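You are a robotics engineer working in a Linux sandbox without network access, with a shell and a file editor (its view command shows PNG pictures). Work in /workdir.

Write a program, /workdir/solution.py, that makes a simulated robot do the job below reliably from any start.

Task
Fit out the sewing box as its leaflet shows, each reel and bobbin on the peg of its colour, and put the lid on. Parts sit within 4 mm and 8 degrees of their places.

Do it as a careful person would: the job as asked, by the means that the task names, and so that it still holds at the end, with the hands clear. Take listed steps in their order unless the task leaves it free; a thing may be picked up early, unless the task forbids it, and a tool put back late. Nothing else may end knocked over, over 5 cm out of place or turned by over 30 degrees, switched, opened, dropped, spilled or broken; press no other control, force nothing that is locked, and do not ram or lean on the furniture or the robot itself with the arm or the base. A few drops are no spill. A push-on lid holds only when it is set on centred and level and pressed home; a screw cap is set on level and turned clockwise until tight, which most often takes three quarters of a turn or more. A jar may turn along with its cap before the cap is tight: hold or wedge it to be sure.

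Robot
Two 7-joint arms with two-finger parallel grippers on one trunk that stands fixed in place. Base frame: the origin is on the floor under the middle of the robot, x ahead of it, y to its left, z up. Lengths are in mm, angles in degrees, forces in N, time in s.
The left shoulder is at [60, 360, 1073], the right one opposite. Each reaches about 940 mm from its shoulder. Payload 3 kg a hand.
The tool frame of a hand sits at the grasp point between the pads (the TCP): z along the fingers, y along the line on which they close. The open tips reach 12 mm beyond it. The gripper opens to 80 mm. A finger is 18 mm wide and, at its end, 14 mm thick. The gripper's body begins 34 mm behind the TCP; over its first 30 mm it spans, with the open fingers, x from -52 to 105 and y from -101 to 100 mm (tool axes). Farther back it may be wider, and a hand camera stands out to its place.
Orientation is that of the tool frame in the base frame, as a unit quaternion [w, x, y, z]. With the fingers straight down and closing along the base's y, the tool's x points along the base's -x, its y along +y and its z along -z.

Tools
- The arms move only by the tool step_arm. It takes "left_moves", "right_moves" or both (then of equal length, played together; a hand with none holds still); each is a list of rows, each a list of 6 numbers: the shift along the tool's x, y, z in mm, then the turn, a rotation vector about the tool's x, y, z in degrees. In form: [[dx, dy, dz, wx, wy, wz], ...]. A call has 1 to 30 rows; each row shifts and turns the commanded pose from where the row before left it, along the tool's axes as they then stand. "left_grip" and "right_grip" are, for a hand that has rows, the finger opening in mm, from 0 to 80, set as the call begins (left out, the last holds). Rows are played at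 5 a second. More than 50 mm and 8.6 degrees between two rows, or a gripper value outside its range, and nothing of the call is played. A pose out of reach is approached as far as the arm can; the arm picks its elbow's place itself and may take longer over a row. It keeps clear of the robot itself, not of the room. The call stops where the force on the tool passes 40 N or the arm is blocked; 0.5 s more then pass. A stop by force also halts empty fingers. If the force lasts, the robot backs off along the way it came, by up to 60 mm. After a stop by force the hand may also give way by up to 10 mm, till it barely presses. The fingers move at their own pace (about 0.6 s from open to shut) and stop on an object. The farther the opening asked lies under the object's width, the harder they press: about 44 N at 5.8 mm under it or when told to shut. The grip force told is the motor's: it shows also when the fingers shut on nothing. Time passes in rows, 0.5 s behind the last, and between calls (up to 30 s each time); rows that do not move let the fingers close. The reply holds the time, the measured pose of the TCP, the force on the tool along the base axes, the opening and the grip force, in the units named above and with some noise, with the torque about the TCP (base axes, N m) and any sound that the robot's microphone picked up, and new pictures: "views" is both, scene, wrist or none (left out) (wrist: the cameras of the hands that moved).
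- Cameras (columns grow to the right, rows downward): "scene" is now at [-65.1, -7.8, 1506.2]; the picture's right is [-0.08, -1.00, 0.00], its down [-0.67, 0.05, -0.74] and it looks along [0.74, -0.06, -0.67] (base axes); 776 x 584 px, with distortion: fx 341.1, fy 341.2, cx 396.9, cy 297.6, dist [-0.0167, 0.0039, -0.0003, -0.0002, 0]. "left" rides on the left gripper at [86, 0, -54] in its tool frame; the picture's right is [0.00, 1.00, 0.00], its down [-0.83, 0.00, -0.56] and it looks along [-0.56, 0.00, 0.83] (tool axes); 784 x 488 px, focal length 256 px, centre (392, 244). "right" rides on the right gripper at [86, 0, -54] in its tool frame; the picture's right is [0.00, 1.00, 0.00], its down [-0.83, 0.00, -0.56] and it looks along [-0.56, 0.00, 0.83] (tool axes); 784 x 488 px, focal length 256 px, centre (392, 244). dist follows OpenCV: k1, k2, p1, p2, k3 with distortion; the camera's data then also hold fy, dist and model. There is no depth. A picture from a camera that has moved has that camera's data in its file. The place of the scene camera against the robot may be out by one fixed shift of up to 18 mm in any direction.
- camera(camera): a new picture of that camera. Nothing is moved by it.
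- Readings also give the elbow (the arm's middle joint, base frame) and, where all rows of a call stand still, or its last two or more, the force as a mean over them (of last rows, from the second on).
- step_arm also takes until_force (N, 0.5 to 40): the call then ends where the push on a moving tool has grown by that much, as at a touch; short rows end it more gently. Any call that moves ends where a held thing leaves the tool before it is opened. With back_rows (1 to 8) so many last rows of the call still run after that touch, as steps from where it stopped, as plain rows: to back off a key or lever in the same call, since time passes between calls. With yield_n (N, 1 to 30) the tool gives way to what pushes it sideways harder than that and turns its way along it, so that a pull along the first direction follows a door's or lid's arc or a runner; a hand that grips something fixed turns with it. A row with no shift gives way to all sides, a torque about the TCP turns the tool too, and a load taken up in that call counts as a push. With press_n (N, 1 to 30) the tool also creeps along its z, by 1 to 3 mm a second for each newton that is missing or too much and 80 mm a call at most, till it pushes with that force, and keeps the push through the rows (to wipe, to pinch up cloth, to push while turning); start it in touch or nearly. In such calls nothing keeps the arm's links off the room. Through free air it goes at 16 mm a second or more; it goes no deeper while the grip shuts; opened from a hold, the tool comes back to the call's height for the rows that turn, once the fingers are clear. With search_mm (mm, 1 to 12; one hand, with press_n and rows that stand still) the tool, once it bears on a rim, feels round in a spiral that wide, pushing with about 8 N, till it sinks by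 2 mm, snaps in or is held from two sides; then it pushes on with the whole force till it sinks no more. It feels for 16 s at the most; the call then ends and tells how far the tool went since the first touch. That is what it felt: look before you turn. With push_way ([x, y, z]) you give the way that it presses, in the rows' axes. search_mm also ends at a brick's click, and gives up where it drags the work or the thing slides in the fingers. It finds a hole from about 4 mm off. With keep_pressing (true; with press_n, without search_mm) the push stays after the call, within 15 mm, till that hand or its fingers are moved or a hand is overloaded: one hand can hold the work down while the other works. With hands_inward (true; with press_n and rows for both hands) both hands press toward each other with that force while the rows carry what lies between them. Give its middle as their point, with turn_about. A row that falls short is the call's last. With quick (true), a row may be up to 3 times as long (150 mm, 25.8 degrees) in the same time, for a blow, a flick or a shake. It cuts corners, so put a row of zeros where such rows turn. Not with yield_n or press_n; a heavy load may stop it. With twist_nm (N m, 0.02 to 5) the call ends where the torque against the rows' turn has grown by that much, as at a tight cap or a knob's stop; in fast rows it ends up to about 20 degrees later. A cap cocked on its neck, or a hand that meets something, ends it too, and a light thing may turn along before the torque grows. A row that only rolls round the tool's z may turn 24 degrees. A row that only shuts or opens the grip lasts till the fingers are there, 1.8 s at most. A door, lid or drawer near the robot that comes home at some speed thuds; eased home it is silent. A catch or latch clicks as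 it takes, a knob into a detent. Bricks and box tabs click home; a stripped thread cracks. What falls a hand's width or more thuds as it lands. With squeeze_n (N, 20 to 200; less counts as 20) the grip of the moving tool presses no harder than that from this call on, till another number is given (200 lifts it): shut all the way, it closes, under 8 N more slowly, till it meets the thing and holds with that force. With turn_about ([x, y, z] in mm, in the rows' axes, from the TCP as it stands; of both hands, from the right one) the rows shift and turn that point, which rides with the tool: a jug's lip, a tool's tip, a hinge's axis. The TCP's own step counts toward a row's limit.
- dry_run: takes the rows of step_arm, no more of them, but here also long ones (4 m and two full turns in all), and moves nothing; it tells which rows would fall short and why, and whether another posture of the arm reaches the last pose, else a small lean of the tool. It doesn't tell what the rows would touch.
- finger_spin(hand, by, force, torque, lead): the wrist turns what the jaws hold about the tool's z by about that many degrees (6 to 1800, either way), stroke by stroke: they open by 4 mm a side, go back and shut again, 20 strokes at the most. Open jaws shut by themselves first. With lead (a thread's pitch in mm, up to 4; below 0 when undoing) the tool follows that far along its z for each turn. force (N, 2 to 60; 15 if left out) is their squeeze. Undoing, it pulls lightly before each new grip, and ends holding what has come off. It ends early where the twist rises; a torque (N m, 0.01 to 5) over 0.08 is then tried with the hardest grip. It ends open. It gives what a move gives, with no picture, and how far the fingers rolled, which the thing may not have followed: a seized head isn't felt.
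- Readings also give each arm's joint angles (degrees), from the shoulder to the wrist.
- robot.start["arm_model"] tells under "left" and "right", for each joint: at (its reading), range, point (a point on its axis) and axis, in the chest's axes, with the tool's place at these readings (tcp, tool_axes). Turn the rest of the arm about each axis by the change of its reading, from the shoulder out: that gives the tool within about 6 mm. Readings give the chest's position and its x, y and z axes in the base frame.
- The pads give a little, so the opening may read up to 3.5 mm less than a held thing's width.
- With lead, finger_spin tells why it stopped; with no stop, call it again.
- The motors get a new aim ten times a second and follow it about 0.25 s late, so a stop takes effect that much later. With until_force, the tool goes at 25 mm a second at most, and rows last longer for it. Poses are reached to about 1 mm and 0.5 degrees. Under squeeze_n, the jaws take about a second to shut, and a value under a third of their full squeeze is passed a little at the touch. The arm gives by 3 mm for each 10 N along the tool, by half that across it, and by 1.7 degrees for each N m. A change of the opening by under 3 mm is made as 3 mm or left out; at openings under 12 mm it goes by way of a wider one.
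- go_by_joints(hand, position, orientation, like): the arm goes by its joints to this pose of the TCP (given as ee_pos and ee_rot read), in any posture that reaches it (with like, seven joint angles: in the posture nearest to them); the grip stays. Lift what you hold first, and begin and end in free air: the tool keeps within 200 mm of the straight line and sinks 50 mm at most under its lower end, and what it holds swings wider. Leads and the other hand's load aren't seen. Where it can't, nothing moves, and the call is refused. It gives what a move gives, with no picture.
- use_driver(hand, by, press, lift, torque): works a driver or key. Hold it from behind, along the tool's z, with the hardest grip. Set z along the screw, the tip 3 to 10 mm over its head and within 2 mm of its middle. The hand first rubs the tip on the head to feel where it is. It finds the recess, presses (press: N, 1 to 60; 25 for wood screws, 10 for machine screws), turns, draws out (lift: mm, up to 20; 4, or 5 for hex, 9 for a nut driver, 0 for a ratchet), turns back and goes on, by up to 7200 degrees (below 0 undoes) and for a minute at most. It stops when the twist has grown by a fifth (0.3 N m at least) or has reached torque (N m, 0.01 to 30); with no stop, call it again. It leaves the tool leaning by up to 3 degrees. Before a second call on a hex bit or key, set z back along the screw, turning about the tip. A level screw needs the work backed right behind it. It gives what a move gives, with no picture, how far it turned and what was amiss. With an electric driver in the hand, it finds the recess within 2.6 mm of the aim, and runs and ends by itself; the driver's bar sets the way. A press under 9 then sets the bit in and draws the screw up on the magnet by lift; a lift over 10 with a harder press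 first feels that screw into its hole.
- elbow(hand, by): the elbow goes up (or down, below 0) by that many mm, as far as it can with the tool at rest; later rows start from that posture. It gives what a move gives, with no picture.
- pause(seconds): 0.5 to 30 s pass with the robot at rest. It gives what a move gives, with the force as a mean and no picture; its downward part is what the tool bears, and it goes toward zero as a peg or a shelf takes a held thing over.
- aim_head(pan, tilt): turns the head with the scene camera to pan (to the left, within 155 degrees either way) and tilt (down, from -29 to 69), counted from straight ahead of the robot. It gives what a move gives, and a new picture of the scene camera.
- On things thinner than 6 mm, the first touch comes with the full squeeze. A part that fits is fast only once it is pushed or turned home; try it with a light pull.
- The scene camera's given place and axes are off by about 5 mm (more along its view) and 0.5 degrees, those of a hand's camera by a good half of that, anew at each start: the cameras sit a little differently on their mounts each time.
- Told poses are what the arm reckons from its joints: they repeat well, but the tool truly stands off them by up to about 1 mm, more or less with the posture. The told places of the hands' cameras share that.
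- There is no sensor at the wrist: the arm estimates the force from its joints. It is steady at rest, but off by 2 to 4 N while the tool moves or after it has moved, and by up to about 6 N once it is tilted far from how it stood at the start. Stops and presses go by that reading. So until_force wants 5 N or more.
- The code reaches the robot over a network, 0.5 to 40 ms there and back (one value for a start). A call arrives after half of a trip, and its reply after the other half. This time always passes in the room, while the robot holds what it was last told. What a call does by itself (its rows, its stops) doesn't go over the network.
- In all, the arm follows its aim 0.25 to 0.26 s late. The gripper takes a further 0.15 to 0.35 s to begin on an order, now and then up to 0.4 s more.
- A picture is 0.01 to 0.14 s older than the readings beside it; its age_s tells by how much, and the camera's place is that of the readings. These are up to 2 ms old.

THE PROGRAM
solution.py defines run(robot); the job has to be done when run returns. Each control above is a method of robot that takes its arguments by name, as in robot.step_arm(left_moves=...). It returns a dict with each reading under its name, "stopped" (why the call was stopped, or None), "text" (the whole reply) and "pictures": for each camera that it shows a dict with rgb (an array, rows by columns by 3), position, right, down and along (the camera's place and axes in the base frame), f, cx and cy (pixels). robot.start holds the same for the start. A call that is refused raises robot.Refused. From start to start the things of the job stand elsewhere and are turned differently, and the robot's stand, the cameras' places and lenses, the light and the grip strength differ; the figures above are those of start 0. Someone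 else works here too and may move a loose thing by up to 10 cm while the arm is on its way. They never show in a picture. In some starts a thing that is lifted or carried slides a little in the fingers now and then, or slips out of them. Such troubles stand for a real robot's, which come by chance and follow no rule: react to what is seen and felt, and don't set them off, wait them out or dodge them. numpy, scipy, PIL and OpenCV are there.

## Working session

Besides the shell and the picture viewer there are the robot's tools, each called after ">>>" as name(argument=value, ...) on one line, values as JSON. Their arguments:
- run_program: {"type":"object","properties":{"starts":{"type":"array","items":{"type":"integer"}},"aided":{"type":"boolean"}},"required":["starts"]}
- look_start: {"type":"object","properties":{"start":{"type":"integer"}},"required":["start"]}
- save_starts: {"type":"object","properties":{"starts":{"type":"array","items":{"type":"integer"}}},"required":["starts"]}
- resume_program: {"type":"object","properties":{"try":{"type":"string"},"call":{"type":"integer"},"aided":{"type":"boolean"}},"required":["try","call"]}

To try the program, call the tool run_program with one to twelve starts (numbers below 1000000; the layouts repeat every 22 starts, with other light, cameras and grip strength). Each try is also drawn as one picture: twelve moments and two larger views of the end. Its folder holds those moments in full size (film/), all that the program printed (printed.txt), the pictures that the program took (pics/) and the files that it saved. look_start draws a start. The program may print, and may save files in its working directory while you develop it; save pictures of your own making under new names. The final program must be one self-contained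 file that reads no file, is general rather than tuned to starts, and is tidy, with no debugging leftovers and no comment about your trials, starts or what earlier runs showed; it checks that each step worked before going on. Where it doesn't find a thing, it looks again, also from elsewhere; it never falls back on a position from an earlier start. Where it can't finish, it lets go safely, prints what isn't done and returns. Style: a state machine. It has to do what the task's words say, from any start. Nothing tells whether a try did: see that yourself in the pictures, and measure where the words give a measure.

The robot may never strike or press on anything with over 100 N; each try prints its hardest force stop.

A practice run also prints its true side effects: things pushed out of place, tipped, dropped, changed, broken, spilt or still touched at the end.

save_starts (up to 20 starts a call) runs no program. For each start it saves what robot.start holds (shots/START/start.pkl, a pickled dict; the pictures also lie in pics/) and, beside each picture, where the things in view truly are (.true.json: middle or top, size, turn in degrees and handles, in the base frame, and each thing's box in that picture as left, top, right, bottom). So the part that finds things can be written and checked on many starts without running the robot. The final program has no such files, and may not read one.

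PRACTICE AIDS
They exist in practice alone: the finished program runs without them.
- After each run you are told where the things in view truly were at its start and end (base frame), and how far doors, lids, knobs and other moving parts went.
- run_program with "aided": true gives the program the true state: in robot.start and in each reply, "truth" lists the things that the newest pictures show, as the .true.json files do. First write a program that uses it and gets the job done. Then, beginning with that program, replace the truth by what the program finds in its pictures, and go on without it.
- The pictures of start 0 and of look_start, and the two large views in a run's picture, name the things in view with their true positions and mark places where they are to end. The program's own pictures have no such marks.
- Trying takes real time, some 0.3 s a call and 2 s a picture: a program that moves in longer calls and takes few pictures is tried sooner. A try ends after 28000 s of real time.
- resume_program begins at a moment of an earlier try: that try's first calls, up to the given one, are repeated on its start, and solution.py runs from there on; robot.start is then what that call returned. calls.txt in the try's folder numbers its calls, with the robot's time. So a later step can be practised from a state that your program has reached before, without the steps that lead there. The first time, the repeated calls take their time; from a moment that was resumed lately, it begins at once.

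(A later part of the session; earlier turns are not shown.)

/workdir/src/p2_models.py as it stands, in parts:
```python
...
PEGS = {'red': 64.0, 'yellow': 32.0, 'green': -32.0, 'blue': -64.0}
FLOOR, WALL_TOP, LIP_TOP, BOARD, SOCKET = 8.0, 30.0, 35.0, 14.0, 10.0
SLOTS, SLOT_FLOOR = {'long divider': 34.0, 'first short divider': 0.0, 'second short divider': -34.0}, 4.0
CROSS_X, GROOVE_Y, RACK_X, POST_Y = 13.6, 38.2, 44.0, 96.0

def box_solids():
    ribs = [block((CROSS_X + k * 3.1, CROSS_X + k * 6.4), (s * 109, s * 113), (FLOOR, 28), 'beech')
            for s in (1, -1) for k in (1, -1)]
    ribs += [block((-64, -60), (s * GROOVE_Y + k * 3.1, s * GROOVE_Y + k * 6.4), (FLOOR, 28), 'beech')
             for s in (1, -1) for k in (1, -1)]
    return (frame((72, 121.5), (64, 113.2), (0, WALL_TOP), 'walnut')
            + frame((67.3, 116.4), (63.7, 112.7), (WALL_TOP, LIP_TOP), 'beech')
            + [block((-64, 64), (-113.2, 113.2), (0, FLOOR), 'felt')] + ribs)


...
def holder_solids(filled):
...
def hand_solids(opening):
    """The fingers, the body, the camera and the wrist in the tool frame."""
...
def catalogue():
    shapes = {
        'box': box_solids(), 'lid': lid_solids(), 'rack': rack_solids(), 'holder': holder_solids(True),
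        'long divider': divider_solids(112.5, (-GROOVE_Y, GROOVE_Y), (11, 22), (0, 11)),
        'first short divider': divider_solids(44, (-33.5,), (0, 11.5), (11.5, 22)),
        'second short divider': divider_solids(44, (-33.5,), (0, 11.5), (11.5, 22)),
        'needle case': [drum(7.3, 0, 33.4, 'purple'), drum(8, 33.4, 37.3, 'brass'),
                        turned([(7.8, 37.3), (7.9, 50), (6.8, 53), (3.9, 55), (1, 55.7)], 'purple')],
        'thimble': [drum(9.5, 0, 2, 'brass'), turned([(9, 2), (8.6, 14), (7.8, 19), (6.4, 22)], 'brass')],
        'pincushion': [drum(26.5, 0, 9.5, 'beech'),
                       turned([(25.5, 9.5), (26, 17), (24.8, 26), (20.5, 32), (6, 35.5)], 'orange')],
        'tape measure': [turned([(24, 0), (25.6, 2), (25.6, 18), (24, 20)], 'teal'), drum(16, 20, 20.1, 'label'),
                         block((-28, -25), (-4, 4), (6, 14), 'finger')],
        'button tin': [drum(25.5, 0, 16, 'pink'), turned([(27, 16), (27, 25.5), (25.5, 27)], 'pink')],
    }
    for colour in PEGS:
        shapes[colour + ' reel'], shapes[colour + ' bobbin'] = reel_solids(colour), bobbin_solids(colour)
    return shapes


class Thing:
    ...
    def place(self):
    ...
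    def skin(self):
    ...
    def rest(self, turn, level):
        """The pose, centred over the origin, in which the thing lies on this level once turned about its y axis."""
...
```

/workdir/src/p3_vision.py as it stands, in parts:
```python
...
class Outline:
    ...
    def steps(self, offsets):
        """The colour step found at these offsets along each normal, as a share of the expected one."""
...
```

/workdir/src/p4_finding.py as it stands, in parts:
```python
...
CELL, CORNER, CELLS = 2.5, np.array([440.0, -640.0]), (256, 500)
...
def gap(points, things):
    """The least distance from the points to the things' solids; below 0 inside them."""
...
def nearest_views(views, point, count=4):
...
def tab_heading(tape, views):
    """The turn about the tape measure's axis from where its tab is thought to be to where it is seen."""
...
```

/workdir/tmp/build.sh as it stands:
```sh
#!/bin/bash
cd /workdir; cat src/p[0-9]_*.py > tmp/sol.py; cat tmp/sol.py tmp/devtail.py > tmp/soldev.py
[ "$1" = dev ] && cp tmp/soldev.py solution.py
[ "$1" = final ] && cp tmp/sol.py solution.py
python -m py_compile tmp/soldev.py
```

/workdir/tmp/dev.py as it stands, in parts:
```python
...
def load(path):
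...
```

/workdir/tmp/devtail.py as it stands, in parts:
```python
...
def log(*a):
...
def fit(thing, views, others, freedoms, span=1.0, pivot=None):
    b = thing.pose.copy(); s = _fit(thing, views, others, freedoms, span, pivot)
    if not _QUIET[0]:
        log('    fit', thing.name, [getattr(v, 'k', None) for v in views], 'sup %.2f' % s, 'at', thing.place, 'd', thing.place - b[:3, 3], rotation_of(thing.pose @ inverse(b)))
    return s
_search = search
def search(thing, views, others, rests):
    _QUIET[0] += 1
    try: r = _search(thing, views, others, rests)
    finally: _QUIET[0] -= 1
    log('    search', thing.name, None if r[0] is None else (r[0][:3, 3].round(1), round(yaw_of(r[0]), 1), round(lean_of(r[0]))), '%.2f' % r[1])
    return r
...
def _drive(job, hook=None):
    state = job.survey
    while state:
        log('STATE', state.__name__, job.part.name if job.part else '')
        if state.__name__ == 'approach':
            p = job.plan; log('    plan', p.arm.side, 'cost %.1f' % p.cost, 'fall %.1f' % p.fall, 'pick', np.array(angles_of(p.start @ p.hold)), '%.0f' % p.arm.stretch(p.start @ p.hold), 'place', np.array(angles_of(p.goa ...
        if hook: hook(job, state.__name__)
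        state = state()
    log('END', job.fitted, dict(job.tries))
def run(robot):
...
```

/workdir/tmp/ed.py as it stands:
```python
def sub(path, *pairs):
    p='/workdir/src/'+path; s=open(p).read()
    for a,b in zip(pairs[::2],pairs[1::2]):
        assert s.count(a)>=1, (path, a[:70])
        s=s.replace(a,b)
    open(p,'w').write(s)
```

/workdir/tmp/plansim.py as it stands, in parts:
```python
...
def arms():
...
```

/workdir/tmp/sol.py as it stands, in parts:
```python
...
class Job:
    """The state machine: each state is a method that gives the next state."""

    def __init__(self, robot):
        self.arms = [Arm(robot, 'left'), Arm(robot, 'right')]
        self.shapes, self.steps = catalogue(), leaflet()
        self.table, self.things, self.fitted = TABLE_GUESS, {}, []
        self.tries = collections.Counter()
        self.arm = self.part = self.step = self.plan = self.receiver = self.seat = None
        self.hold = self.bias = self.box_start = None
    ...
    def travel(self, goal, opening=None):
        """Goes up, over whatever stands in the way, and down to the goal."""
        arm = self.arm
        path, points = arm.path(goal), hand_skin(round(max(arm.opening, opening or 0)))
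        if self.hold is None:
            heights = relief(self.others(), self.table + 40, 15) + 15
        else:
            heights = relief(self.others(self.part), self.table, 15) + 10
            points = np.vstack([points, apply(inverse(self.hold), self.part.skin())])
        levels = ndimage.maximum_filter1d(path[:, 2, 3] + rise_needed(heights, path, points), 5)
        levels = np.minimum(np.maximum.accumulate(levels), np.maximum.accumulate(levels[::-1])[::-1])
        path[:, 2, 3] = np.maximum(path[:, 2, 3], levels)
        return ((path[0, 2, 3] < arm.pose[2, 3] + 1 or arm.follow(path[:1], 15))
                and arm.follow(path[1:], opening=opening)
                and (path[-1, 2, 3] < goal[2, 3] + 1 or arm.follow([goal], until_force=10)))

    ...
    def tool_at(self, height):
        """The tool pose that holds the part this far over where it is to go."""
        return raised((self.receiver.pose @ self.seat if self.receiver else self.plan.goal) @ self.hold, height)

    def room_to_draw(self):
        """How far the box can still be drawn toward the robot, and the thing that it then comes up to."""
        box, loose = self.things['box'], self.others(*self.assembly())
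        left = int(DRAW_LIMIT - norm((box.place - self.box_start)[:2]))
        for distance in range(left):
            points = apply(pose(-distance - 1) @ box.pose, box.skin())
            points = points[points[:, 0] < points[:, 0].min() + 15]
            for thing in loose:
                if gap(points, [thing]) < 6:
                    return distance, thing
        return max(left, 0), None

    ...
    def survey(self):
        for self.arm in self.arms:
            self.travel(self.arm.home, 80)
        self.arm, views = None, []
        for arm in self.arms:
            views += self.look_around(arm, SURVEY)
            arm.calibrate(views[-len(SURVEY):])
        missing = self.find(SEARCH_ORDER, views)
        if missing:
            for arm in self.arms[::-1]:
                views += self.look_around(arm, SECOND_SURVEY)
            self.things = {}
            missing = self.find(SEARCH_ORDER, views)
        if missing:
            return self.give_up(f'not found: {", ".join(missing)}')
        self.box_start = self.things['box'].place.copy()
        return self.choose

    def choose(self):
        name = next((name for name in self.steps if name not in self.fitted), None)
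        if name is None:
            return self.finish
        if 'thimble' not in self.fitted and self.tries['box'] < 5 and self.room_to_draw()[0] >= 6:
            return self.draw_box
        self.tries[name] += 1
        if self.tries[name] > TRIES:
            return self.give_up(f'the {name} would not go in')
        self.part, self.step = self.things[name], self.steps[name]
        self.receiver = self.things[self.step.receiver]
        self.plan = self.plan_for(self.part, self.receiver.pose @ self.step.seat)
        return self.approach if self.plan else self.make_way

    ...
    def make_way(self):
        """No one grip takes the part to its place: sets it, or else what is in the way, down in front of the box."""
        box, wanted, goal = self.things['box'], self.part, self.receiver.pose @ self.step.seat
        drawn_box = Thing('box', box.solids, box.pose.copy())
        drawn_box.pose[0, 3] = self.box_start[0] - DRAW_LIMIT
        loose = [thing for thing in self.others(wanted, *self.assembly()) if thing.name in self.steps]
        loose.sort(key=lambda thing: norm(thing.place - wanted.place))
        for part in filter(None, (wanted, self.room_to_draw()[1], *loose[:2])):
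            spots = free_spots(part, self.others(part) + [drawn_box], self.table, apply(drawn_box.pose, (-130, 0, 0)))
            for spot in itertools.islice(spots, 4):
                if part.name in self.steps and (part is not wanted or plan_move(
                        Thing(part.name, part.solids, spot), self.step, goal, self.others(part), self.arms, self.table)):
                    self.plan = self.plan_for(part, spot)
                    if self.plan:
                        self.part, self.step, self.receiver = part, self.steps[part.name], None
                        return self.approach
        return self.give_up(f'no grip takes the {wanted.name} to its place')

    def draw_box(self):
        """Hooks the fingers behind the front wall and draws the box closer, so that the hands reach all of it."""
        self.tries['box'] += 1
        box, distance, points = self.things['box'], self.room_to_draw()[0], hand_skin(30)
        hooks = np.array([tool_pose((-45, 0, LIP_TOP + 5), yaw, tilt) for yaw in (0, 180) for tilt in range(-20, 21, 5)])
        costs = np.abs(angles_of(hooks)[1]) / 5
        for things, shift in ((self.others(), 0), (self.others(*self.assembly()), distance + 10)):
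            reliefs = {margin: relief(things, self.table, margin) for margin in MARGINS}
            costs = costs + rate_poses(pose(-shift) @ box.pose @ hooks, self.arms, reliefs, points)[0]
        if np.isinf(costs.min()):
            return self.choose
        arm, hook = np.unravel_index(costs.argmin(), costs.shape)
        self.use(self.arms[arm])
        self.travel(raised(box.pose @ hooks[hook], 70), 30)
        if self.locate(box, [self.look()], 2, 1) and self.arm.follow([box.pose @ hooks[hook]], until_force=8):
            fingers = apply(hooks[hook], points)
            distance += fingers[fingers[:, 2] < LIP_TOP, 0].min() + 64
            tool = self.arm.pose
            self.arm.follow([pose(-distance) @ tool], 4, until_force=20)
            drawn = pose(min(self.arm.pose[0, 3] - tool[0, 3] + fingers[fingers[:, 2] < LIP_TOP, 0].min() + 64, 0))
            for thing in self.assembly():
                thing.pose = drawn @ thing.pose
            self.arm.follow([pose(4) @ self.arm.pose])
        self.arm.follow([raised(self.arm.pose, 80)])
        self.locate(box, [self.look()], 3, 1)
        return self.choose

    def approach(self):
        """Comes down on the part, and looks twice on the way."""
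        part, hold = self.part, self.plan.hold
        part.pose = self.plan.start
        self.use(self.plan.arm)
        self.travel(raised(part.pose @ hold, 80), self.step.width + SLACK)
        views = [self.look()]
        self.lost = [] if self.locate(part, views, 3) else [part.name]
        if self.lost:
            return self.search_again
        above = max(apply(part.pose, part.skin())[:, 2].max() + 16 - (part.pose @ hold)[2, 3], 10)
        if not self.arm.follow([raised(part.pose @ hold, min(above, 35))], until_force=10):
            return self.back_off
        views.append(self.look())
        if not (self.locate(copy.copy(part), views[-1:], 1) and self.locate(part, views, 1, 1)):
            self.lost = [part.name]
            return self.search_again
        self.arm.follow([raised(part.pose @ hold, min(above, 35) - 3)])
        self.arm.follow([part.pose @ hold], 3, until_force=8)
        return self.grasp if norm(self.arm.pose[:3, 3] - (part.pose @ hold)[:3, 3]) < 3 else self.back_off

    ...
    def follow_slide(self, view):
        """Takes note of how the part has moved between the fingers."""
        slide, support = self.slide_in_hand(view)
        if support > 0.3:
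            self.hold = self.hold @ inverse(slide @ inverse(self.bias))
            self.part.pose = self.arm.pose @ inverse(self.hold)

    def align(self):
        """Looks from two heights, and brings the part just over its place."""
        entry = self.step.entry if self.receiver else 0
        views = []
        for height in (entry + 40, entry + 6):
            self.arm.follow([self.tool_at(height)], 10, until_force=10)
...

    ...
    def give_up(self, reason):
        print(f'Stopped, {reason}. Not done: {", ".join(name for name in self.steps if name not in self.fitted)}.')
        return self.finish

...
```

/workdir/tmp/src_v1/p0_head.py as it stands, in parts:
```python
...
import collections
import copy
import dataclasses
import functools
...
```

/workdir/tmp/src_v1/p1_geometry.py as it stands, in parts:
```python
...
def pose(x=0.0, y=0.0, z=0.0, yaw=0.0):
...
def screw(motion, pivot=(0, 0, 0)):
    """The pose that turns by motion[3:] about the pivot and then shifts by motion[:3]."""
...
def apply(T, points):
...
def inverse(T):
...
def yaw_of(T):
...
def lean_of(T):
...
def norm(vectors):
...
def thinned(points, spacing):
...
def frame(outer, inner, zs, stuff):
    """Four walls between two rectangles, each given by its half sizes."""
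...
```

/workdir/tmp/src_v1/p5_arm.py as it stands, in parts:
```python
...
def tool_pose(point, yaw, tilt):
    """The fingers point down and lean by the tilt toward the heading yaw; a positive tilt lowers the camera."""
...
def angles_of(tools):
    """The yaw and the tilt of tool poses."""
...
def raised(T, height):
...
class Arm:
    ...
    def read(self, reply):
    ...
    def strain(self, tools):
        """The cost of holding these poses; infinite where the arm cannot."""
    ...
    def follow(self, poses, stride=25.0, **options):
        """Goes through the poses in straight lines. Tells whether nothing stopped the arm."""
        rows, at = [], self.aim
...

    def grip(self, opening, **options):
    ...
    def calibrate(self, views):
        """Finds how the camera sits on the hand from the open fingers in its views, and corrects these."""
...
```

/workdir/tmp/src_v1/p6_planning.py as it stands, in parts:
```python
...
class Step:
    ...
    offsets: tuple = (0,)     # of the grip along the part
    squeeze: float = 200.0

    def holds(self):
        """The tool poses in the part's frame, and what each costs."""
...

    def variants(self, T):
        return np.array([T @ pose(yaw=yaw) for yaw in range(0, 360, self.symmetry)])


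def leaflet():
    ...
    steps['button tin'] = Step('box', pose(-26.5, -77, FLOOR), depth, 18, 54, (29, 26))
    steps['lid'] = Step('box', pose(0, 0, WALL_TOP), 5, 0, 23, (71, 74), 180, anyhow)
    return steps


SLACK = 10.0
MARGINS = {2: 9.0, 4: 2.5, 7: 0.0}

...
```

```bash
cd /workdir/tmp; python - <<'E'
s=open('/workdir/src/p6_planning.py').read()
a=s.index('    def holds(self):');b=s.index('    def variants')
s=s[:a]+'''    def holds(self, part):
        """The tool poses in the part's frame, and what each costs. A toppled part may be taken from any side."""
        sides, heights, tilts = (0,), self.heights, range(-45, 31, 5)
        if not part.upright:
            sides, tilts = range(-8, 9, 4), range(-180, 180, 5)
            if part.round:
                heights = sorted(np.arange(4, part.size[2] - 2, 4), key=lambda z: abs(z - 0.65 * part.size[2]))
        choices = np.array(list(itertools.product(sides, self.offsets, heights, self.headings, tilts)), float)
        side, offset, height = choices.T[:3]
        costs = 0.5 * np.abs(side) + 0.08 * np.abs(offset) + 0.3 * np.abs(height - heights[0])
        return np.array([pose(0, y, z, yaw) @ tool_pose((x, 0, 0), 0, tilt) for x, y, z, yaw, tilt in choices]), costs

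'''+s[b:]
s=s.replace("    squeeze: float = 200.0\n","    squeeze: float = 200.0\n    press: float = 0.0        # the force that sends it home\n")
s=s.replace("(71, 74), 180, anyhow)","(71, 74), 180, anyhow, press=18)")
a=s.index('SLACK = 10.0')
s=s[:a]+'''MARGINS = {2: 9.0, 4: 2.5, 7: 0.0}      # room around the hand, and what it costs to have no more
SLACKS = (10, 5)                        # how much wider than a part the fingers open


@functools.cache
def hand_skin(opening):
    """Points on the hand in the tool frame, its body taken a little larger than it is."""
    points = np.vstack([solid.skin(4.0) for solid in hand_solids(opening)[:-1]])
    points[points[:, 2] < -30, 2] += 3
    return thinned(points, 3.0)


def paint(heights, corners, value):
    outline = cv2.convexHull(np.rint((corners[:, 1::-1] - CORNER[::-1]) * 16).astype(np.int32))
    cv2.fillConvexPoly(heights, outline, value, shift=4)


def ground_map(corners, table):
    """A map, in cells of 1 mm, of the height that the hand keeps to: the table among the job's things, higher
    around them, where other things may lie, and a steep bank behind them, where the leaflet stands."""
    outside = np.ones(np.multiply(CELLS, CELL).astype(int), np.uint8)
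    paint(outside, corners, 0)
    bank = 2.5 * (cv2.distanceTransform(outside, cv2.DIST_L2, 5) - 32)
    behind = np.minimum.accumulate(outside, axis=0) == 0
    behind[:int(np.percentile(corners[:, 0], 90) - CORNER[0])] = False
    return (table + 1.5 + np.clip(bank, 0, np.where(behind, 250, 30))).astype(np.float32)


def relief(things, ground, margin):
    """A map of the height that just clears the ground and all things within the margin."""
    heights = np.zeros_like(ground)
    hulls = [apply(thing.pose, solid.corners) for thing in things for solid in thing.solids]
    for corners in sorted(hulls, key=lambda corners: corners[:, 2].max()):
        paint(heights, corners, float(corners[:, 2].max() + 2))
    return np.maximum(ground, cv2.dilate(heights, cv2.getStructuringElement(cv2.MORPH_ELLIPSE, (2 * margin + 1,) * 2)))


def rise_needed(heights, tools, points):
    """How much higher than each of the tool poses the points ride clear of a relief."""
    rises = []
    for tool in tools:
        spots = apply(tool, points)
        cells = np.clip(np.rint(spots[:, :2] - CORNER).astype(int), 0, np.array(heights.shape) - 1)
        rises.append((heights[cells[:, 0], cells[:, 1]] - spots[:, 2]).max())
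    return np.array(rises)


def rate_poses(tools, arms, reliefs, points, fall=0.0):
    """For tool poses reached from above: the cost for each arm, and how far short of each the hand has to stop."""
    flat = tools.reshape(-1, 4, 4)
    roll = np.abs(flat[:, 2, 1])
    strains = np.array([arm.strain(flat) for arm in arms]) + ((angles_of(flat)[1] + 8) / 31) ** 2 + 30 * roll
    costs, rises = np.full(len(flat), np.inf), np.zeros(len(flat))
    left = np.flatnonzero(np.isfinite(strains.min(0)) & (roll < 0.2) & (flat[:, 2, 2] < -0.5))
    for margin, heights in reliefs.items():
        rise = np.maximum(rise_needed(heights, flat[left], points), 0)
        left, rise = left[rise <= fall], rise[rise <= fall]
        cost = MARGINS[margin] + 0.25 * rise
        better = cost < costs[left]
        costs[left[better]], rises[left[better]] = cost[better], rise[better]
    return (strains + costs).reshape(len(arms), *tools.shape[:-2]), rises.reshape(tools.shape[:-2])


@dataclasses.dataclass
class Plan:
    cost: float
    arm: Arm
    start: np.ndarray         # the part's pose now and where it is to go, each turned to suit the grip
    goal: np.ndarray
    hold: np.ndarray          # the tool's pose in the part's frame
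    opening: int
    fall: float


def plan_move(part, step, goal, fall, others, arms, ground):
    """The cheapest way to take the part and set it at the goal with a hand clear of all else, or None."""
    holds, hold_costs = step.holds(part)
    starts, goals = step.variants(part.pose), step.variants(goal)
    reliefs = {margin: relief(others, ground, margin) for margin in MARGINS}
    own = relief([part], ground, 0)
    around = {margin: np.maximum(heights, own) for margin, heights in reliefs.items()}
    for opening in (round(step.width + slack) for slack in SLACKS):
        pick_costs, _ = rate_poses(starts[:, None] @ holds, arms, around, hand_skin(opening))
        usable = np.flatnonzero(np.isfinite(pick_costs.min((0, 1))))
        place_costs, rises = rate_poses(goals[:, None] @ holds[usable], arms, reliefs, hand_skin(opening), fall)
        totals = pick_costs[..., usable].min(1) + place_costs.min(1) + hold_costs[usable]
        if np.isfinite(totals.min(initial=np.inf)):
            arm, k = np.unravel_index(totals.argmin(), totals.shape)
            start, end = pick_costs[arm, :, usable[k]].argmin(), place_costs[arm, :, k].argmin()
            return Plan(totals[arm, k], arms[arm], starts[start], goals[end], holds[usable[k]], opening, rises[end, k])
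    return None


def free_spots(part, rest, others, ground, wish):
    """Poses for the part, lying as the rest tells, on bare table: those with room and near the wished place first."""
    points = thinned(apply(rest, part.skin) * (1, 1, 0), 4.0) + (0, 0, ground.min())
    spots = np.array([pose(*(wish[:2] + way)) for way in itertools.product(range(-60, 121, 10), range(-250, 251, 10))])
    costs = np.full(len(spots), np.inf)
    edge = cv2.dilate(ground, np.ones((61, 61)))
    for margin, cost in ((6, 200), (15, 100), (35, 0)):
        costs[rise_needed(relief(others, edge, margin), spots, points) < 1] = cost
    costs += norm(spots[:, :2, 3] - wish[:2])
    while np.isfinite(costs.min()):
        spot = spots[costs.argmin()]
        yield spot @ rest
        costs[norm(spots[:, :2, 3] - spot[:2, 3]) < 40] = np.inf
'''
open('/workdir/src/p6_planning.py','w').write(s)
E
cat > ../src/p7_job.py <<'E'


# ---------------------------------------------------------------- the job

TABLE_GUESS = 740.0
SURVEY = ((645, 280, 965, 0), (765, 330, 925, 0), (700, 340, 925, -45), (703, 68, 925, -15))
SECOND_SURVEY = ((620, 130, 940, 30), (760, 180, 900, -10), (680, 450, 920, 15), (560, 200, 900, -20))
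CLOSE_SURVEY = ((-20, 70, -25), (40, 0, 0), (-20, -70, 25))
SEARCH_ORDER = ('box', 'lid', 'rack', 'holder', 'button tin', 'tape measure', 'pincushion', 'needle case',
                *(colour + ' reel' for colour in PEGS), 'thimble', *(colour + ' bobbin' for colour in PEGS))
SEEN = 0.42           # the share of its outline that shows a thing to be there
SEATED = 3.3          # how far any corner of a part may be from its place
DRAW_LIMIT = 42.0     # how far the box may be drawn toward the robot
NUDGES = ((0, 0), (0.9, 0), (-0.9, 0), (0, 0.9), (0, -0.9))
TRIES = 10


class Slipped(Exception):
    """The part has left the fingers."""


class Hindered(Exception):
    """Something has stopped the arm on its way."""


class Job:
    """The state machine: each state is a method that gives the next state."""

    def __init__(self, robot):
        self.arms = [Arm(robot, 'left'), Arm(robot, 'right')]
        self.models = {name: Thing(name, solids) for name, solids in catalogue().items()}
        self.steps = leaflet()
        self.things, self.fitted, self.tries = {}, [], collections.Counter()
        self.table, self.ground = TABLE_GUESS, np.full((1, 1), TABLE_GUESS + 80, np.float32)
        self.box_start = self.extent = None
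        self.arm = self.part = self.step = self.plan = self.receiver = self.seat = None
        self.hold = self.first_hold = self.first_sight = None

    # ------------------------------------------------------------ what is where

    def others(self, *things):
        names = [thing.name for thing in things]
        return [thing for name, thing in self.things.items() if name not in names]

    def assembly(self):
        return [self.things[name] for name in ('box', *self.fitted)]

    def seat_of(self, part):
        step = self.steps[part.name]
        return self.things[step.receiver].pose @ step.seat

    def map_ground(self):
        corners = np.vstack([thing.corners() for thing in self.others()])
        self.extent = corners if self.extent is None else np.vstack([self.extent, corners])
        self.ground = ground_map(self.extent, self.table)

    def room_to_draw(self):
        """How far the box can still be drawn toward the robot, and the thing that it then comes up to."""
        box, loose = self.things['box'], self.others(*self.assembly())
        left = int(DRAW_LIMIT - norm((box.place - self.box_start)[:2]))
        for distance in range(left):
            points = apply(pose(-distance - 1) @ box.pose, box.skin)
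            points = points[points[:, 0] < points[:, 0].min() + 15]
            for thing in loose:
                if gap(points, [thing]) < 6:
                    return distance, thing
        return max(left, 0), None

    def plan_for(self, part, goal, fall=0.0):
        return plan_move(part, self.steps[part.name], goal, fall, self.others(part), self.arms, self.ground)

    def plan_fitting(self, part):
        return self.plan_for(part, self.seat_of(part), self.steps[part.name].fall)

    def spots_for(self, part, turn, yaw, count):
        """Free places in front of the box for the part, turned over and round by these angles."""
        drawn_box = self.things['box'].at(self.things['box'].pose.copy())
        drawn_box.pose[0, 3] = self.box_start[0] - DRAW_LIMIT
        spots = free_spots(part, pose(yaw=yaw) @ part.rest(turn, self.table), self.others(part) + [drawn_box],
                           self.ground, apply(drawn_box.pose, (-130, 0, 0)))
        return list(itertools.islice(spots, count))

    def relays(self, part):
        """Places on the table from where the part is nearer to being fitted: upright, else on its side."""
        for spot in self.spots_for(part, 0, yaw_of(part.pose), 4):
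            if self.plan_fitting(part.at(spot)):
                yield spot
        if not part.upright:
            upright = self.spots_for(part, 0, 0, 1)
            for yaw in range(0, 360, 45):
                for spot in self.spots_for(part, 90, yaw, 2):
                    if any(self.plan_for(part.at(spot), goal) for goal in upright) or self.plan_fitting(part.at(spot)):
                        yield spot

    # ------------------------------------------------------------ moving

    def holding(self):
        return 0.6 * self.step.width - 1 < self.arm.opening < self.step.width + 4

    def move(self, *poses, **options):
        """Tells whether nothing stopped the arm."""
        free = self.arm.follow(poses, **options)
        if self.hold is not None and not self.holding():
            raise Slipped
        return free

    def use(self, arm):
        if self.arm not in (None, arm):
            self.travel(self.arm.home, 80)
        self.arm = arm

    def travel(self, goal, opening=None):
        """Goes up, over whatever stands in the way, and down to the goal."""
        arm = self.arm
        path, points = arm.path(goal), hand_skin(round(max(arm.opening, opening or 0)))
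        if self.hold is None:
            heights = relief(self.others(), np.maximum(self.ground, self.table + 40), 15) + 15
        else:
            heights = relief(self.others(self.part), self.ground, 15) + 10
            points = np.vstack([points, apply(inverse(self.hold), self.part.skin)])
        levels = ndimage.maximum_filter1d(path[:, 2, 3] + rise_needed(heights, path, points), 5)
        levels = np.minimum(np.maximum.accumulate(levels), np.maximum.accumulate(levels[::-1])[::-1])
        path[:, 2, 3] = np.maximum(path[:, 2, 3], levels)
        if not ((path[0, 2, 3] < arm.pose[2, 3] + 1 or self.move(path[0], stride=15))
                and self.move(*path[1:], opening=opening)
                and (path[-1, 2, 3] < goal[2, 3] + 1 or self.move(goal, until_force=12))):
            raise Hindered

    def tool_at(self, height):
        """The tool pose that holds the part this far over where it is to go."""
        return raised((self.receiver.pose @ self.seat if self.receiver else self.plan.goal) @ self.hold, height)

    def entry(self):
        return self.step.entry if self.receiver else 8.0

    # ------------------------------------------------------------ looking

    def look(self):
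        view = self.arm.look()
        if self.hold is not None:
            if not self.holding():
                raise Slipped
            self.part.pose = self.arm.pose @ inverse(self.hold)
        return view

    def look_around(self, arm, viewpoints):
        self.use(arm)
        views = []
        for x, y, z, yaw in viewpoints:
            self.travel(tool_pose((x, y * arm.sign, z), yaw * arm.sign, 0), 80)
            views.append(self.look())
        return views

    def locate(self, thing, views, shift, rise=0.0):
        """Corrects where a thing is, and with a part of the box all that is in it. Tells whether it is seen."""
        trial = thing.at(thing.pose)
        if fit(trial, views, self.others(), thing.freedoms(shift, rise)) < SEEN:
            return False
        change = trial.pose @ inverse(thing.pose)
        for moved in self.assembly() if thing in self.assembly() else [thing]:
            moved.pose = change @ moved.pose
        return True

    def sits(self, part, views):
        """Tells whether the part is seen at its place."""
        self.locate(self.things[self.steps[part.name].receiver], views, 1, 1)
        seated = part.at(self.seat_of(part))
        trial = part.at(seated.pose)
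        support = fit(trial, views, self.others(), part.freedoms(1.5, 1.5, min(120 / part.size.max(), 2)))
        return support > SEEN and norm(trial.corners() - seated.corners()).max() < SEATED

    def enter(self, name, at, views):
        """Takes note of a thing that has been found."""
        thing = self.things[name] = self.models[name].at(at)
        near = nearest_views(views, thing.place)
        if name == 'box':
            self.locate(thing, near, 2, 4)
            self.table = thing.pose[2, 3]
        elif name == 'tape measure':
            thing.pose = at @ pose(yaw=tab_heading(thing, near))
        elif name == 'holder':
            thing.solids = holder_solids(False)
            for divider, x in SLOTS.items():
                self.things[divider] = self.models[divider].at(at @ pose(x, 0, SLOT_FLOOR))

    def find_all(self, views):
        """Searches the views for all things, standing on the table. Gives the names of those that are not found."""
        self.things = {}
        for name in SEARCH_ORDER:
            model = self.models[name]
            support, at = search(model, views, self.others(), model.rest(0, self.table))
            if support > 0.5:
                self.enter(name, at, views)
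        return [name for name in SEARCH_ORDER if name not in self.things]

    def find_again(self, name, views):
        """Searches the views for a part, lying any way on the table or in the box, or caught over its place."""
        part, others = self.things[name], self.others(self.things[name])
        best = (0.0, None)
        for level, turn in itertools.product((0, FLOOR, FLOOR + BOARD), (0, 90, 180) if part.round else (0, 90, -90)):
            if best[0] < 0.75:
                support, at = search(part, views, others, part.rest(turn, self.table + level))
                best = max(best, (support - 0.03 * bool(turn), at), key=lambda found: found[0])
        if best[0] < 0.75:
            heights = np.linspace(0, self.steps[name].entry, 5)
            for at in [best[1], part.pose, *(raised(self.seat_of(part), height) for height in heights)][best[1] is None:]:
                trial = part.at(at)
                near = nearest_views(views, trial.place)
                support = fit(trial, near, others, part.freedoms(4, 4, min(500 / part.size.max(), 12)), 1.5)
                best = max(best, (support - 0.1, trial.pose), key=lambda found: found[0])
        if best[0] > SEEN:
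            self.enter(name, best[1], views)
        return best[0] > SEEN

    def sight_in_hand(self, view, slide):
        """Fits the held part to the view, beginning where this slide would have left it. Gives the share of its
        outline that is seen, and its pose in the tool frame."""
        tool, across = self.arm.pose, self.arm.pose[:3, 1]
        trial = self.part.at(slide @ tool @ inverse(self.first_hold))
        along, spin = np.cross(across, (0, 0, 1)), 0.0 if trial.round and trial.upright else 0.5
        freedoms = [(0, 0, 1.5, 0, 0, 0), (*0.4 * along, 0, 0, 0), (*0.3 * across, 0, 0, 0),
                    (0, 0, 0, *1.5 * across), (0, 0, 0, *0.4 * along), (0, 0, 0, 0, 0, spin)]
        return fit(trial, [view], self.others(), freedoms, 1.5, tool[:3, 3]), inverse(tool) @ trial.pose

    def follow_slide(self, view):
        """Takes note of how the part has moved between the fingers."""
        support, sight = self.sight_in_hand(view, np.eye(4))
        if support < 0.75 * self.first_sight[0]:
            tool = self.arm.pose
            swing = min(1500 / norm(self.part.corners() - tool[:3, 3]).max(), 20)
            slides = [screw([0, 0, -sink, *angle * tool[:3, 1]], tool[:3, 3])
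                      for sink in (0, 4, 8) for angle in np.linspace(-swing, swing, 7)]
            best = max((self.sight_in_hand(view, slide) for slide in slides), key=lambda found: found[0])
            if best[0] > support + 0.15:
                support, sight = best
        if support > 0.5 * self.first_sight[0]:
            self.hold = self.first_hold @ self.first_sight[1] @ inverse(sight)
            self.part.pose = self.arm.pose @ inverse(self.hold)

    # ------------------------------------------------------------ states

    def survey(self):
        for self.arm in self.arms:
            self.travel(self.arm.home, 80)
        self.arm, views = None, []
        for arm in self.arms:
            views += self.look_around(arm, SURVEY)
            arm.calibrate(views[-len(SURVEY):])
        missing = self.find_all(views)
        if missing:
            for arm in self.arms[::-1]:
                views += self.look_around(arm, SECOND_SURVEY)
            missing = self.find_all(views)
        if missing:
            return self.give_up(f'not found: {", ".join(missing)}')
        self.box_start = self.things['box'].place
        self.map_ground()
        return self.choose

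    def choose(self):
        name = next((name for name in self.steps if name not in self.fitted), None)
        if name is None:
            return self.finish
        if 'thimble' not in self.fitted and self.tries['draw'] < 5 and self.room_to_draw()[0] >= 6:
            return self.draw_box
        self.tries[name] += 1
        if self.tries[name] > TRIES:
            return self.give_up(f'the {name} would not go in')
        self.part, self.step = self.things[name], self.steps[name]
        self.receiver, self.plan = self.things[self.step.receiver], self.plan_fitting(self.part)
        return self.approach if self.plan else self.make_way

    def make_way(self):
        """No one grip takes the part to its place: sets it, or else what is in the way, down in front of the box."""
        wanted = self.part
        loose = sorted(self.others(wanted, *self.assembly()), key=lambda thing: norm(thing.place - wanted.place))
        for part in (wanted, self.room_to_draw()[1], *loose[:2]):
            if part and part.name in self.steps:
                for spot in self.relays(part) if part is wanted else self.spots_for(part, 0, yaw_of(part.pose), 4):
                    self.plan = self.plan_for(part, spot)
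                    if self.plan:
                        self.part, self.step, self.receiver = part, self.steps[part.name], None
                        return self.approach
        return self.give_up(f'no grip takes the {wanted.name} to its place')

    def draw_box(self):
        """Hooks the fingers behind the front wall and draws the box closer, so that the hands reach all of it."""
        self.tries['draw'] += 1
        box, distance, points = self.things['box'], self.room_to_draw()[0], hand_skin(30)
        hooks = np.array([tool_pose((-45, 0, LIP_TOP + 5), yaw, tilt) for yaw in (0, 180) for tilt in range(-20, 21, 5)])
        costs = np.abs(angles_of(hooks)[1]) / 5
        for things, shift in ((self.others(), 0), (self.others(*self.assembly()), distance + 10)):
            reliefs = {margin: relief(things, self.ground, margin) for margin in MARGINS}
            costs = costs + rate_poses(pose(-shift) @ box.pose @ hooks, self.arms, reliefs, points)[0]
        if np.isinf(costs.min()):
            return self.choose
        arm, k = np.unravel_index(costs.argmin(), costs.shape)
        fingers = apply(hooks[k], points)
        play = fingers[fingers[:, 2] < LIP_TOP, 0].min() + INSIDE[0]
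        self.use(self.arms[arm])
        self.travel(raised(box.pose @ hooks[k], 70), 30)
        if self.locate(box, [self.look()], 2, 1) and self.move(box.pose @ hooks[k], until_force=8):
            start = self.arm.pose
            self.move(pose(-distance - play) @ start, stride=4, until_force=20)
            for thing in self.assembly():
                thing.pose = pose(min(self.arm.pose[0, 3] - start[0, 3] + play, 0)) @ thing.pose
            self.move(pose(4) @ self.arm.pose)
        self.move(raised(self.arm.pose, 80))
        self.locate(box, [self.look()], 3, 1)
        return self.choose

    def approach(self):
        """Comes down on the part, and looks twice on the way."""
        part, hold = self.part, self.plan.hold
        part.pose = self.plan.start
        self.use(self.plan.arm)
        self.travel(raised(part.pose @ hold, 80), self.plan.opening)
        views = [self.look()]
        if not self.locate(part, views, 3):
            return self.search_again
        above = np.clip(part.corners()[:, 2].max() + 16 - (part.pose @ hold)[2, 3], 10, 35)
        if not self.move(raised(part.pose @ hold, above), until_force=10):
            return self.back_off
        views.append(self.look())
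        if not (self.locate(part.at(part.pose), views[-1:], 1) and self.locate(part, views, 1, 1)):
            return self.back_off
        self.move(raised(part.pose @ hold, above - 3))
        self.move(part.pose @ hold, stride=3, until_force=8)
        return self.grasp if norm(self.arm.pose[:3, 3] - (part.pose @ hold)[:3, 3]) < 3 else self.back_off

    def back_off(self):
        self.hold = None
        self.move(raised(self.arm.pose, 60), stride=10)
        return self.search_again

    def grasp(self):
        part, arm = self.part, self.arm
        arm.grip(0, squeeze_n=self.step.squeeze)
        if not self.holding():
            arm.grip(self.plan.opening)
            return self.back_off
        view, across = self.look(), arm.pose[:3, 1]
        part.pose = pose(*across * (across @ (arm.pose[:3, 3] - (part.pose @ self.plan.hold)[:3, 3]))) @ part.pose
        fit(part, [view], self.others(), [(*0.4 * across, 0, 0, 0), *part.freedoms(0.3)], pivot=arm.pose[:3, 3])
        self.plan.start = part.pose
        self.hold = self.first_hold = inverse(part.pose) @ arm.pose
        self.first_sight = self.sight_in_hand(view, np.eye(4))
        self.seat = inverse(self.receiver.pose) @ self.plan.goal if self.receiver else None
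        return self.carry

    def carry(self):
        self.move(raised(self.arm.pose, 15), stride=4)
        self.travel(self.tool_at(self.entry() + 40))
        self.tries['align'] = 0
        return self.align

    def align(self):
        """Looks from two heights, and brings the part just over its place."""
        self.tries['align'] += 1
        views = []
        for height, shift in ((40, 2), (6, 0.7)):
            self.move(self.tool_at(self.entry() + height), stride=10, until_force=10)
            views.append(self.look())
            self.follow_slide(views[-1])
            if self.receiver:
                self.locate(self.receiver, views, shift, 1)
        return self.insert

    def insert(self):
        """Lowers the part by feel. Where it catches, tries again a little to each side."""
        arm, fall, height = self.arm, self.plan.fall, self.entry() + 3
        for x, y in NUDGES:
            nudge = pose(*apply(pose(yaw=angles_of(arm.pose)[0]), (x, y, 0)))
            self.move(nudge @ self.tool_at(height))
            slow = max(min(self.entry(), height) - 10, fall)
            if self.move(nudge @ self.tool_at(slow), stride=1.5, until_force=7):
                self.move(nudge @ self.tool_at(fall - 1), stride=2.5, until_force=7)
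            short = arm.pose[2, 3] - self.tool_at(fall)[2, 3]
            if short < 2.5 or not self.receiver and self.tries['align'] > 1:
                return self.release
            self.move(raised(arm.pose, 3))
            height = fall + short + 3
        self.move(raised(arm.pose, self.entry() + 6 - min(height, self.entry())), stride=3)
        return self.align if self.tries['align'] < 2 else self.put_back

    def put_back(self):
        """The part will not go in as it is held: takes it back to where it stood, for a new grip."""
        self.receiver, self.plan.goal, self.plan.fall = None, self.plan.start, 0.0
        return self.carry

    def release(self):
        arm = self.arm
        if self.receiver and self.step.press:
            self.move(raised(arm.pose, -8), stride=1.5, until_force=self.step.press)
            self.move(raised(arm.pose, 0.5))
        self.part.pose = self.tool_at(0) @ inverse(self.hold)
        self.hold = None
        arm.grip(self.plan.opening)
        self.move(raised(arm.pose, 30), stride=5)
        self.move(raised(arm.pose, 45), opening=80)
        return self.check

    def check(self):
        views = [self.look()]
        if not self.receiver:
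            return self.choose if self.locate(self.part, views, 2) else self.search_again
        return self.accept if self.sits(self.part, views) else self.search_again

    def accept(self):
        self.part.pose = self.seat_of(self.part)
        self.fitted.append(self.part.name)
        return self.choose

    def search_again(self):
        """The part is not where it was thought to be: looks around there, then all over the table."""
        part, spot = self.part, self.part.place
        arm = self.arms[int(spot[1] < 0)] if abs(spot[1]) > 100 else self.arm
        x, y = np.clip(spot[0], 600, 750), spot[1] * arm.sign
        views = self.look_around(arm, [(x + dx, y + dy, 900, yaw) for dx, dy, yaw in CLOSE_SURVEY])
        for thing in self.others(part, *self.assembly()[1:]):
            if norm(thing.place - spot) < 130 and not self.locate(thing, nearest_views(views, thing.place), 2):
                if thing.name in self.steps:
                    self.find_again(thing.name, views)
        for viewpoints in (SURVEY, SECOND_SURVEY, None):
            if self.receiver and self.sits(part, nearest_views(views, self.seat_of(part)[:3, 3])):
                return self.accept
            if self.find_again(part.name, views):
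                self.map_ground()
                return self.choose
            for arm in self.arms if viewpoints else ():
                views += self.look_around(arm, viewpoints)
        return self.give_up(f'not found: {part.name}')

    def retreat(self):
        """Something unforeseen has stopped the arm: lifts the hand clear, and begins the step anew."""
        self.tries['retreat'] += 1
        if self.tries['retreat'] > 4 or self.extent is None:
            return self.give_up('the arm is hindered')
        self.move(raised(self.arm.pose, 50), stride=10)
        return self.choose if self.hold is None else self.put_back

    def give_up(self, reason):
        print(f'Stopped, {reason}. Not done: {", ".join(name for name in self.steps if name not in self.fitted)}.')
        return self.finish

    def finish(self):
        """Sets down whatever is still held, and takes the hand away."""
        arm = self.arm
        if self.hold is not None:
            self.hold = None
            arm.follow([raised(arm.pose, self.table + 12 - arm.pose[2, 3])], 5, until_force=6)
            arm.grip(self.plan.opening)
            arm.follow([raised(arm.pose, 60)], 10)
        with contextlib.suppress(Hindered):
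            self.travel(arm.home, 80)

    def advance(self, state):
        """Runs a state and gives the next one, which is a recovery if the state is cut short."""
        try:
            return state()
        except Slipped:
            return self.back_off
        except (Hindered, self.arms[0].robot.Refused):
            return None if state == self.finish else self.retreat


def run(robot):
    job = Job(robot)
    state = job.survey
    while state:
        state = job.advance(state)
E
python - <<'E'
from ed import sub
sub('p0_head.py','import copy\n','import contextlib\nimport copy\n')
sub('p2_models.py',"CROSS_X, GROOVE_Y","INSIDE = (64.0, 113.2)\nCROSS_X, GROOVE_Y","frame((72, 121.5), (64, 113.2), (0, WALL_TOP)","frame((72, 121.5), INSIDE, (0, WALL_TOP)")
sub('p7_job.py',"self.table, self.ground = TABLE_GUESS, np.full((1, 1), TABLE_GUESS + 80, np.float32)","self.table, self.ground = TABLE_GUESS, np.full(MAP, TABLE_GUESS + 80, np.float32)")
sub('p6_planning.py',"np.ones(np.multiply(CELLS, CELL).astype(int), np.uint8)","np.ones(MAP, np.uint8)","MARGINS = {","MAP = tuple(int(cells * CELL) for cells in CELLS)\nMARGINS = {")
s=open('devtail.py').read()
s=s.replace("thing.place, 'd', thing.place - b[:3, 3]","thing.pose[:3, 3], 'd', thing.pose[:3, 3] - b[:3, 3]")
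s=s.replace("def search(thing, views, others, rests):","def search(thing, views, others, rests):").replace("None if r[0] is None else (r[0][:3, 3].round(1), round(yaw_of(r[0]), 1), round(lean_of(r[0]))), '%.2f' % r[1]","None if r[1] is None else (r[1][:3, 3].round(1), round(yaw_of(r[1])), round(lean_of(r[1]))), '%.2f' % r[0]")
s=s.replace("state = state()","state = job.advance(state)").replace("'hold', p.hold[:3, 3],","'hold', p.hold[:3, 3], 'open', p.opening,")
s=s.replace("    log('END', job.fitted, dict(job.tries))","    log('END', len(job.fitted), {k: v for k, v in job.tries.items() if v > 1})")
open('devtail.py','w').write(s)
E
./build.sh dev; cat plansim.py
```

```text
from dev import *
C=catalogue();L=leaflet()
class R: start=None
def arms():
    st=pickle.load(open('/workdir/shots/0/start.pkl','rb'));r=R();r.start=st
    return [Arm(r,'left'),Arm(r,'right')]
A=arms()
def free(T,placed):
    b=T['box'];oth=[t for n,t in T.items() if n not in placed]
    for d in range(0,41):
        if gap(apply(pose(-d-1)@b.pose,b.skin()),oth)<7: return d
    return 40
for s in map(int,sys.argv[1:]):
    P=pickle.load(open(f'/workdir/tmp/det{s}.pkl','rb'));T={n:Thing(n,C[n],p) for n,p in P.items()};T['holder'].solids=holder_solids(False)
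    placed=['box'];pulled=0;out=[];t0=time.time()
    for n,st in L.items():
        if pulled<36:
            d=min(free(T,placed),40-pulled)
            if d>=5:
                pulled+=d;out.append(f'PULL{d}')
                for m in placed: T[m].pose=pose(-d)@T[m].pose
        goal=T[st.receiver].pose@st.seat
        p=plan_move(T[n],st,goal,[t for m,t in T.items() if m!=n],A,740.)
        nm=''.join(w[0] for w in n.split())
        if p is None: out.append(nm+':NONE')
        else: out.append(f"{nm}:{p.arm.side[0]}{p.cost:.0f}/{angles_of(p.goal@p.hold)[1]:.0f}"+(f"^{p.fall:.0f}" if p.fall>0 else ''))
        T[n].pose=goal;placed.append(n)
    print(s,round(time.time()-t0),' '.join(out),flush=True)
```

```bash
cd /workdir/tmp; python - <<'E'
from ed import sub
sub('p7_job.py',"""        free = self.arm.follow(poses, **options)
        if self.hold is not None and not self.holding():
            raise Slipped
        return free
""","""        free = self.arm.follow(poses, **options)
        self.mind_part()
        return free
""","""        view = self.arm.look()
        if self.hold is not None:
            if not self.holding():
                raise Slipped
            self.part.pose = self.arm.pose @ inverse(self.hold)
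        return view
""","""        view = self.arm.look()
        self.mind_part()
        return view
""","""    def move(self, *poses""","""    def mind_part(self):
        if self.hold is not None:
            self.part.pose = self.arm.pose @ inverse(self.hold)
            if not self.holding():
                raise Slipped

    def move(self, *poses""","""inverse(sight)
            self.part.pose = self.arm.pose @ inverse(self.hold)
""","""inverse(sight)
            self.mind_part()
""")
E
./build.sh dev; cat > plansim.py <<'E'
from dev import *
class R:
    start=pickle.load(open('/workdir/shots/0/start.pkl','rb'))
def setup(s):
    job=Job(R());P=pickle.load(open(f'/workdir/tmp/det{s}.pkl','rb'))
    job.things={n:job.models[n].at(p) for n,p in P.items()};job.things['holder'].solids=holder_solids(False)
    job.table=P['box'][2,3];job.box_start=job.things['box'].place;job.map_ground();return job
def sim(job,until=None,out=None):
    out=[] if out is None else out
    for _ in range(40):
        if next((n for n in job.steps if n not in job.fitted),None)==until: break
        st=job.choose()
        if st.__name__=='draw_box':
            d=job.room_to_draw()[0];out.append(f'PULL{d}')
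            for t in job.assembly(): t.pose=pose(-d)@t.pose
            continue
        if st.__name__=='make_way': st=st();out.append('RELAY')
        if st.__name__!='approach': out.append('FAIL');break
        p=job.plan;nm=''.join(w[0] for w in job.part.name.split())
        out.append(f"{nm}:{p.arm.side[0]}{p.cost:.0f}/{angles_of(p.start@p.hold)[1]:.0f}/{angles_of(p.goal@p.hold)[1]:.0f}"+(f"^{p.fall:.0f}" if p.fall>0 else '')+(f"@{p.hold[1,3]:.0f}" if abs(p.hold[1,3])>9 else '')+('!' if p.opening<job.step.width+8 else ''))
        job.part.pose=p.goal
        if job.receiver: job.accept()
    return out
if __name__=='__main__':
    for s in map(int,sys.argv[1:]):
        t0=time.time();o=sim(setup(s))
        print(s,round(time.time()-t0),' '.join(x for x in o if ':' not in x or int(x.split(':')[1][1:].split('/')[0])>4 or '@' in x or '!' in x or x[:2]=='l:'),flush=True)
E
python plansim.py $(seq 0 10) > d1.log 2>&1 & python plansim.py $(seq 11 21) > d2.log 2>&1; wait; cat d1.log d2.log
```

```text
0 11 PULL17 ld:r15/20/20@-60 PULL25 ssd:l2/5/5@20 rr:r8/30/30^3 yr:l5/25/25^9 yb:r6/30/30 RELAY p:r6/-30/-30^16 bt:r5/-25/-25^15 l:l1/10/10
1 11 PULL35 ld:l9/5/5@-90 ssd:l3/10/10@10 PULL7 rr:r8/30/30^3 yr:l5/25/25^9 yb:r6/30/30^4 RELAY p:r10/-45/-45^13 bt:r6/-30/-30^15 l:l1/-15/-15
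2 10 PULL27 ld:l8/25/25@-45 rr:r12/-40/-40^28 yr:l7/30/30^2 rb:l5/30/30 yb:r8/30/30^4 gb:r8/15/15^6 PULL15 RELAY p:r5/10/10^14 bt:r6/-30/-30^15 l:l1/-20/-20
3 11 PULL39 ld:l8/10/10@-60 rr:r9/30/30^3 yr:r8/30/30^21 RELAY p:r8/-40/-40^13 bt:r6/-30/-30^15 l:l1/10/10
Stopped, no grip takes the button tin to its place. Not done: button tin, lid.
4 10 PULL32 ld:l8/10/10@-90 rr:r11/-35/-35^23 yr:l9/25/25^14 PULL10 yb:r5/30/30 t:l5/20/20^7 p:r9/-45/-45^13 RELAY FAIL
5 11 PULL41 ld:l8/5/5@75 rr:r9/30/30^3 yr:l8/25/25^9 yb:r6/30/30^4 RELAY p:r5/-15/-15^15 bt:r5/-25/-25^15 l:l1/10/10
6 13 PULL11 RELAY ld:l19/0/0@90 ld:r20/20/20@-90 fsd:l3/5/5@10 ssd:l4/15/15@20 PULL31 rr:r8/30/30^3 yb:r6/30/30^4 RELAY p:r6/-30/-30^16 bt:r5/-15/-15^14 l:l1/10/10
7 12 PULL39 ld:l11/5/5@-75 rr:r9/30/30^3 yr:l5/25/25^9 yb:r6/30/30^4 RELAY p:r6/-25/-25^16 bt:r10/-40/-40^15 l:l1/10/10
8 11 PULL42 ld:l5/15/15@45 ssd:l2/5/5@20 rr:r8/30/30^3 yr:l5/25/25^5 yb:r5/30/30 RELAY p:r5/-15/-15^15 bt:r6/-30/-30^15 l:l2/-30/-30
Stopped, the pincushion would not go in. Not done: pincushion, tape measure, button tin, lid.
9 52 PULL42 ld:r6/15/15@-60 yr:l5/25/25^9 yb:r5/30/30 RELAY RELAY RELAY RELAY RELAY RELAY RELAY RELAY RELAY RELAY RELAY FAIL
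10 12 PULL40 ld:r8/10/10@-75 ssd:l3/5/5@20 rr:r9/30/30^3 yr:l5/25/25^9 yb:r6/30/30^4 RELAY p:r6/-30/-30^16 bt:r6/-35/-35^15 l:l1/10/10
11 12 PULL42 ld:l7/10/10@-60 rr:r8/30/30^3 yr:l5/25/25^9 yb:r5/30/30 RELAY p:r5/-15/-15^15 bt:r9/-45/-45^15 l:l1/10/10
12 12 PULL26 ld:r6/25/25@-45 PULL16 rr:r8/30/30^3 yr:l5/25/25^9 yb:r5/30/30 RELAY p:r5/-20/-20^15 bt:r6/-30/-30^15 l:l1/10/10
13 11 PULL25 ld:l10/10/10@90 ssd:l3/15/15@10 PULL17 rr:r9/30/30^3 yr:l5/25/25^9 RELAY p:r5/-20/-20^15 bt:r5/-20/-20^14 l:l1/10/10
14 11 PULL30 ld:l9/10/10@-90 ssd:l3/15/15@10 PULL12 rr:r8/30/30^3 yr:l5/25/25^9 yb:r6/25/25^5 RELAY p:r5/-15/-15^15 bt:r6/-30/-30^15 l:l1/-10/-10
15 8 PULL9 PULL33 t:r7/25/25^1 p:r5/-15/-15^15 bt:r11/-45/-45^15 l:l2/-30/-30
16 8 PULL35 ld:l8/10/10@90 rr:r11/-35/-35^27 yr:l9/30/30^10 PULL7 yb:r6/30/30^4 t:l15/20/20^7 p:r5/10/10^14 bt:r8/-40/-40^15 l:l1/10/10
17 8 PULL35 ld:l9/5/5@-90 PULL7 rr:r8/30/30^3 yr:r8/30/30^18 yb:r5/30/30^4 t:l6/25/25 p:r5/-20/-20^15 bt:r5/-25/-25^15 l:l1/10/10
18 11 PULL42 ld:l8/5/5@-75 ssd:l2/5/5@20 rr:r8/30/30^3 yr:l5/25/25^9 yb:r6/25/25^5 RELAY p:r5/-15/-15^15 bt:r6/-30/-30^15 l:l1/10/10
Stopped, no grip takes the button tin to its place. Not done: button tin, lid.
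19 15 PULL42 ld:l5/15/15@45 ssd:l2/5/5@20 rr:r8/30/30^3 yb:r5/30/30^4 RELAY p:r5/-20/-20^15 RELAY FAIL
20 12 PULL13 RELAY ld:l16/0/0@-75 ld:r23/10/10@-75 fsd:l2/5/5@10 ssd:l4/20/20@10 PULL29 rr:r8/30/30^3 yr:l5/25/25^9 rb:r9/25/25^0 RELAY p:r7/-35/-35^16 bt:r5/-25/-25^15 l:l1/10/10
Stopped, the pincushion would not go in. Not done: pincushion, tape measure, button tin, lid.
21 52 PULL42 ld:l6/10/10@-60 rr:r8/30/30^3 yr:l5/25/25^9 rb:r5/-30/-30^6 yb:r5/30/30 RELAY RELAY RELAY RELAY RELAY RELAY RELAY RELAY RELAY RELAY RELAY FAIL
```

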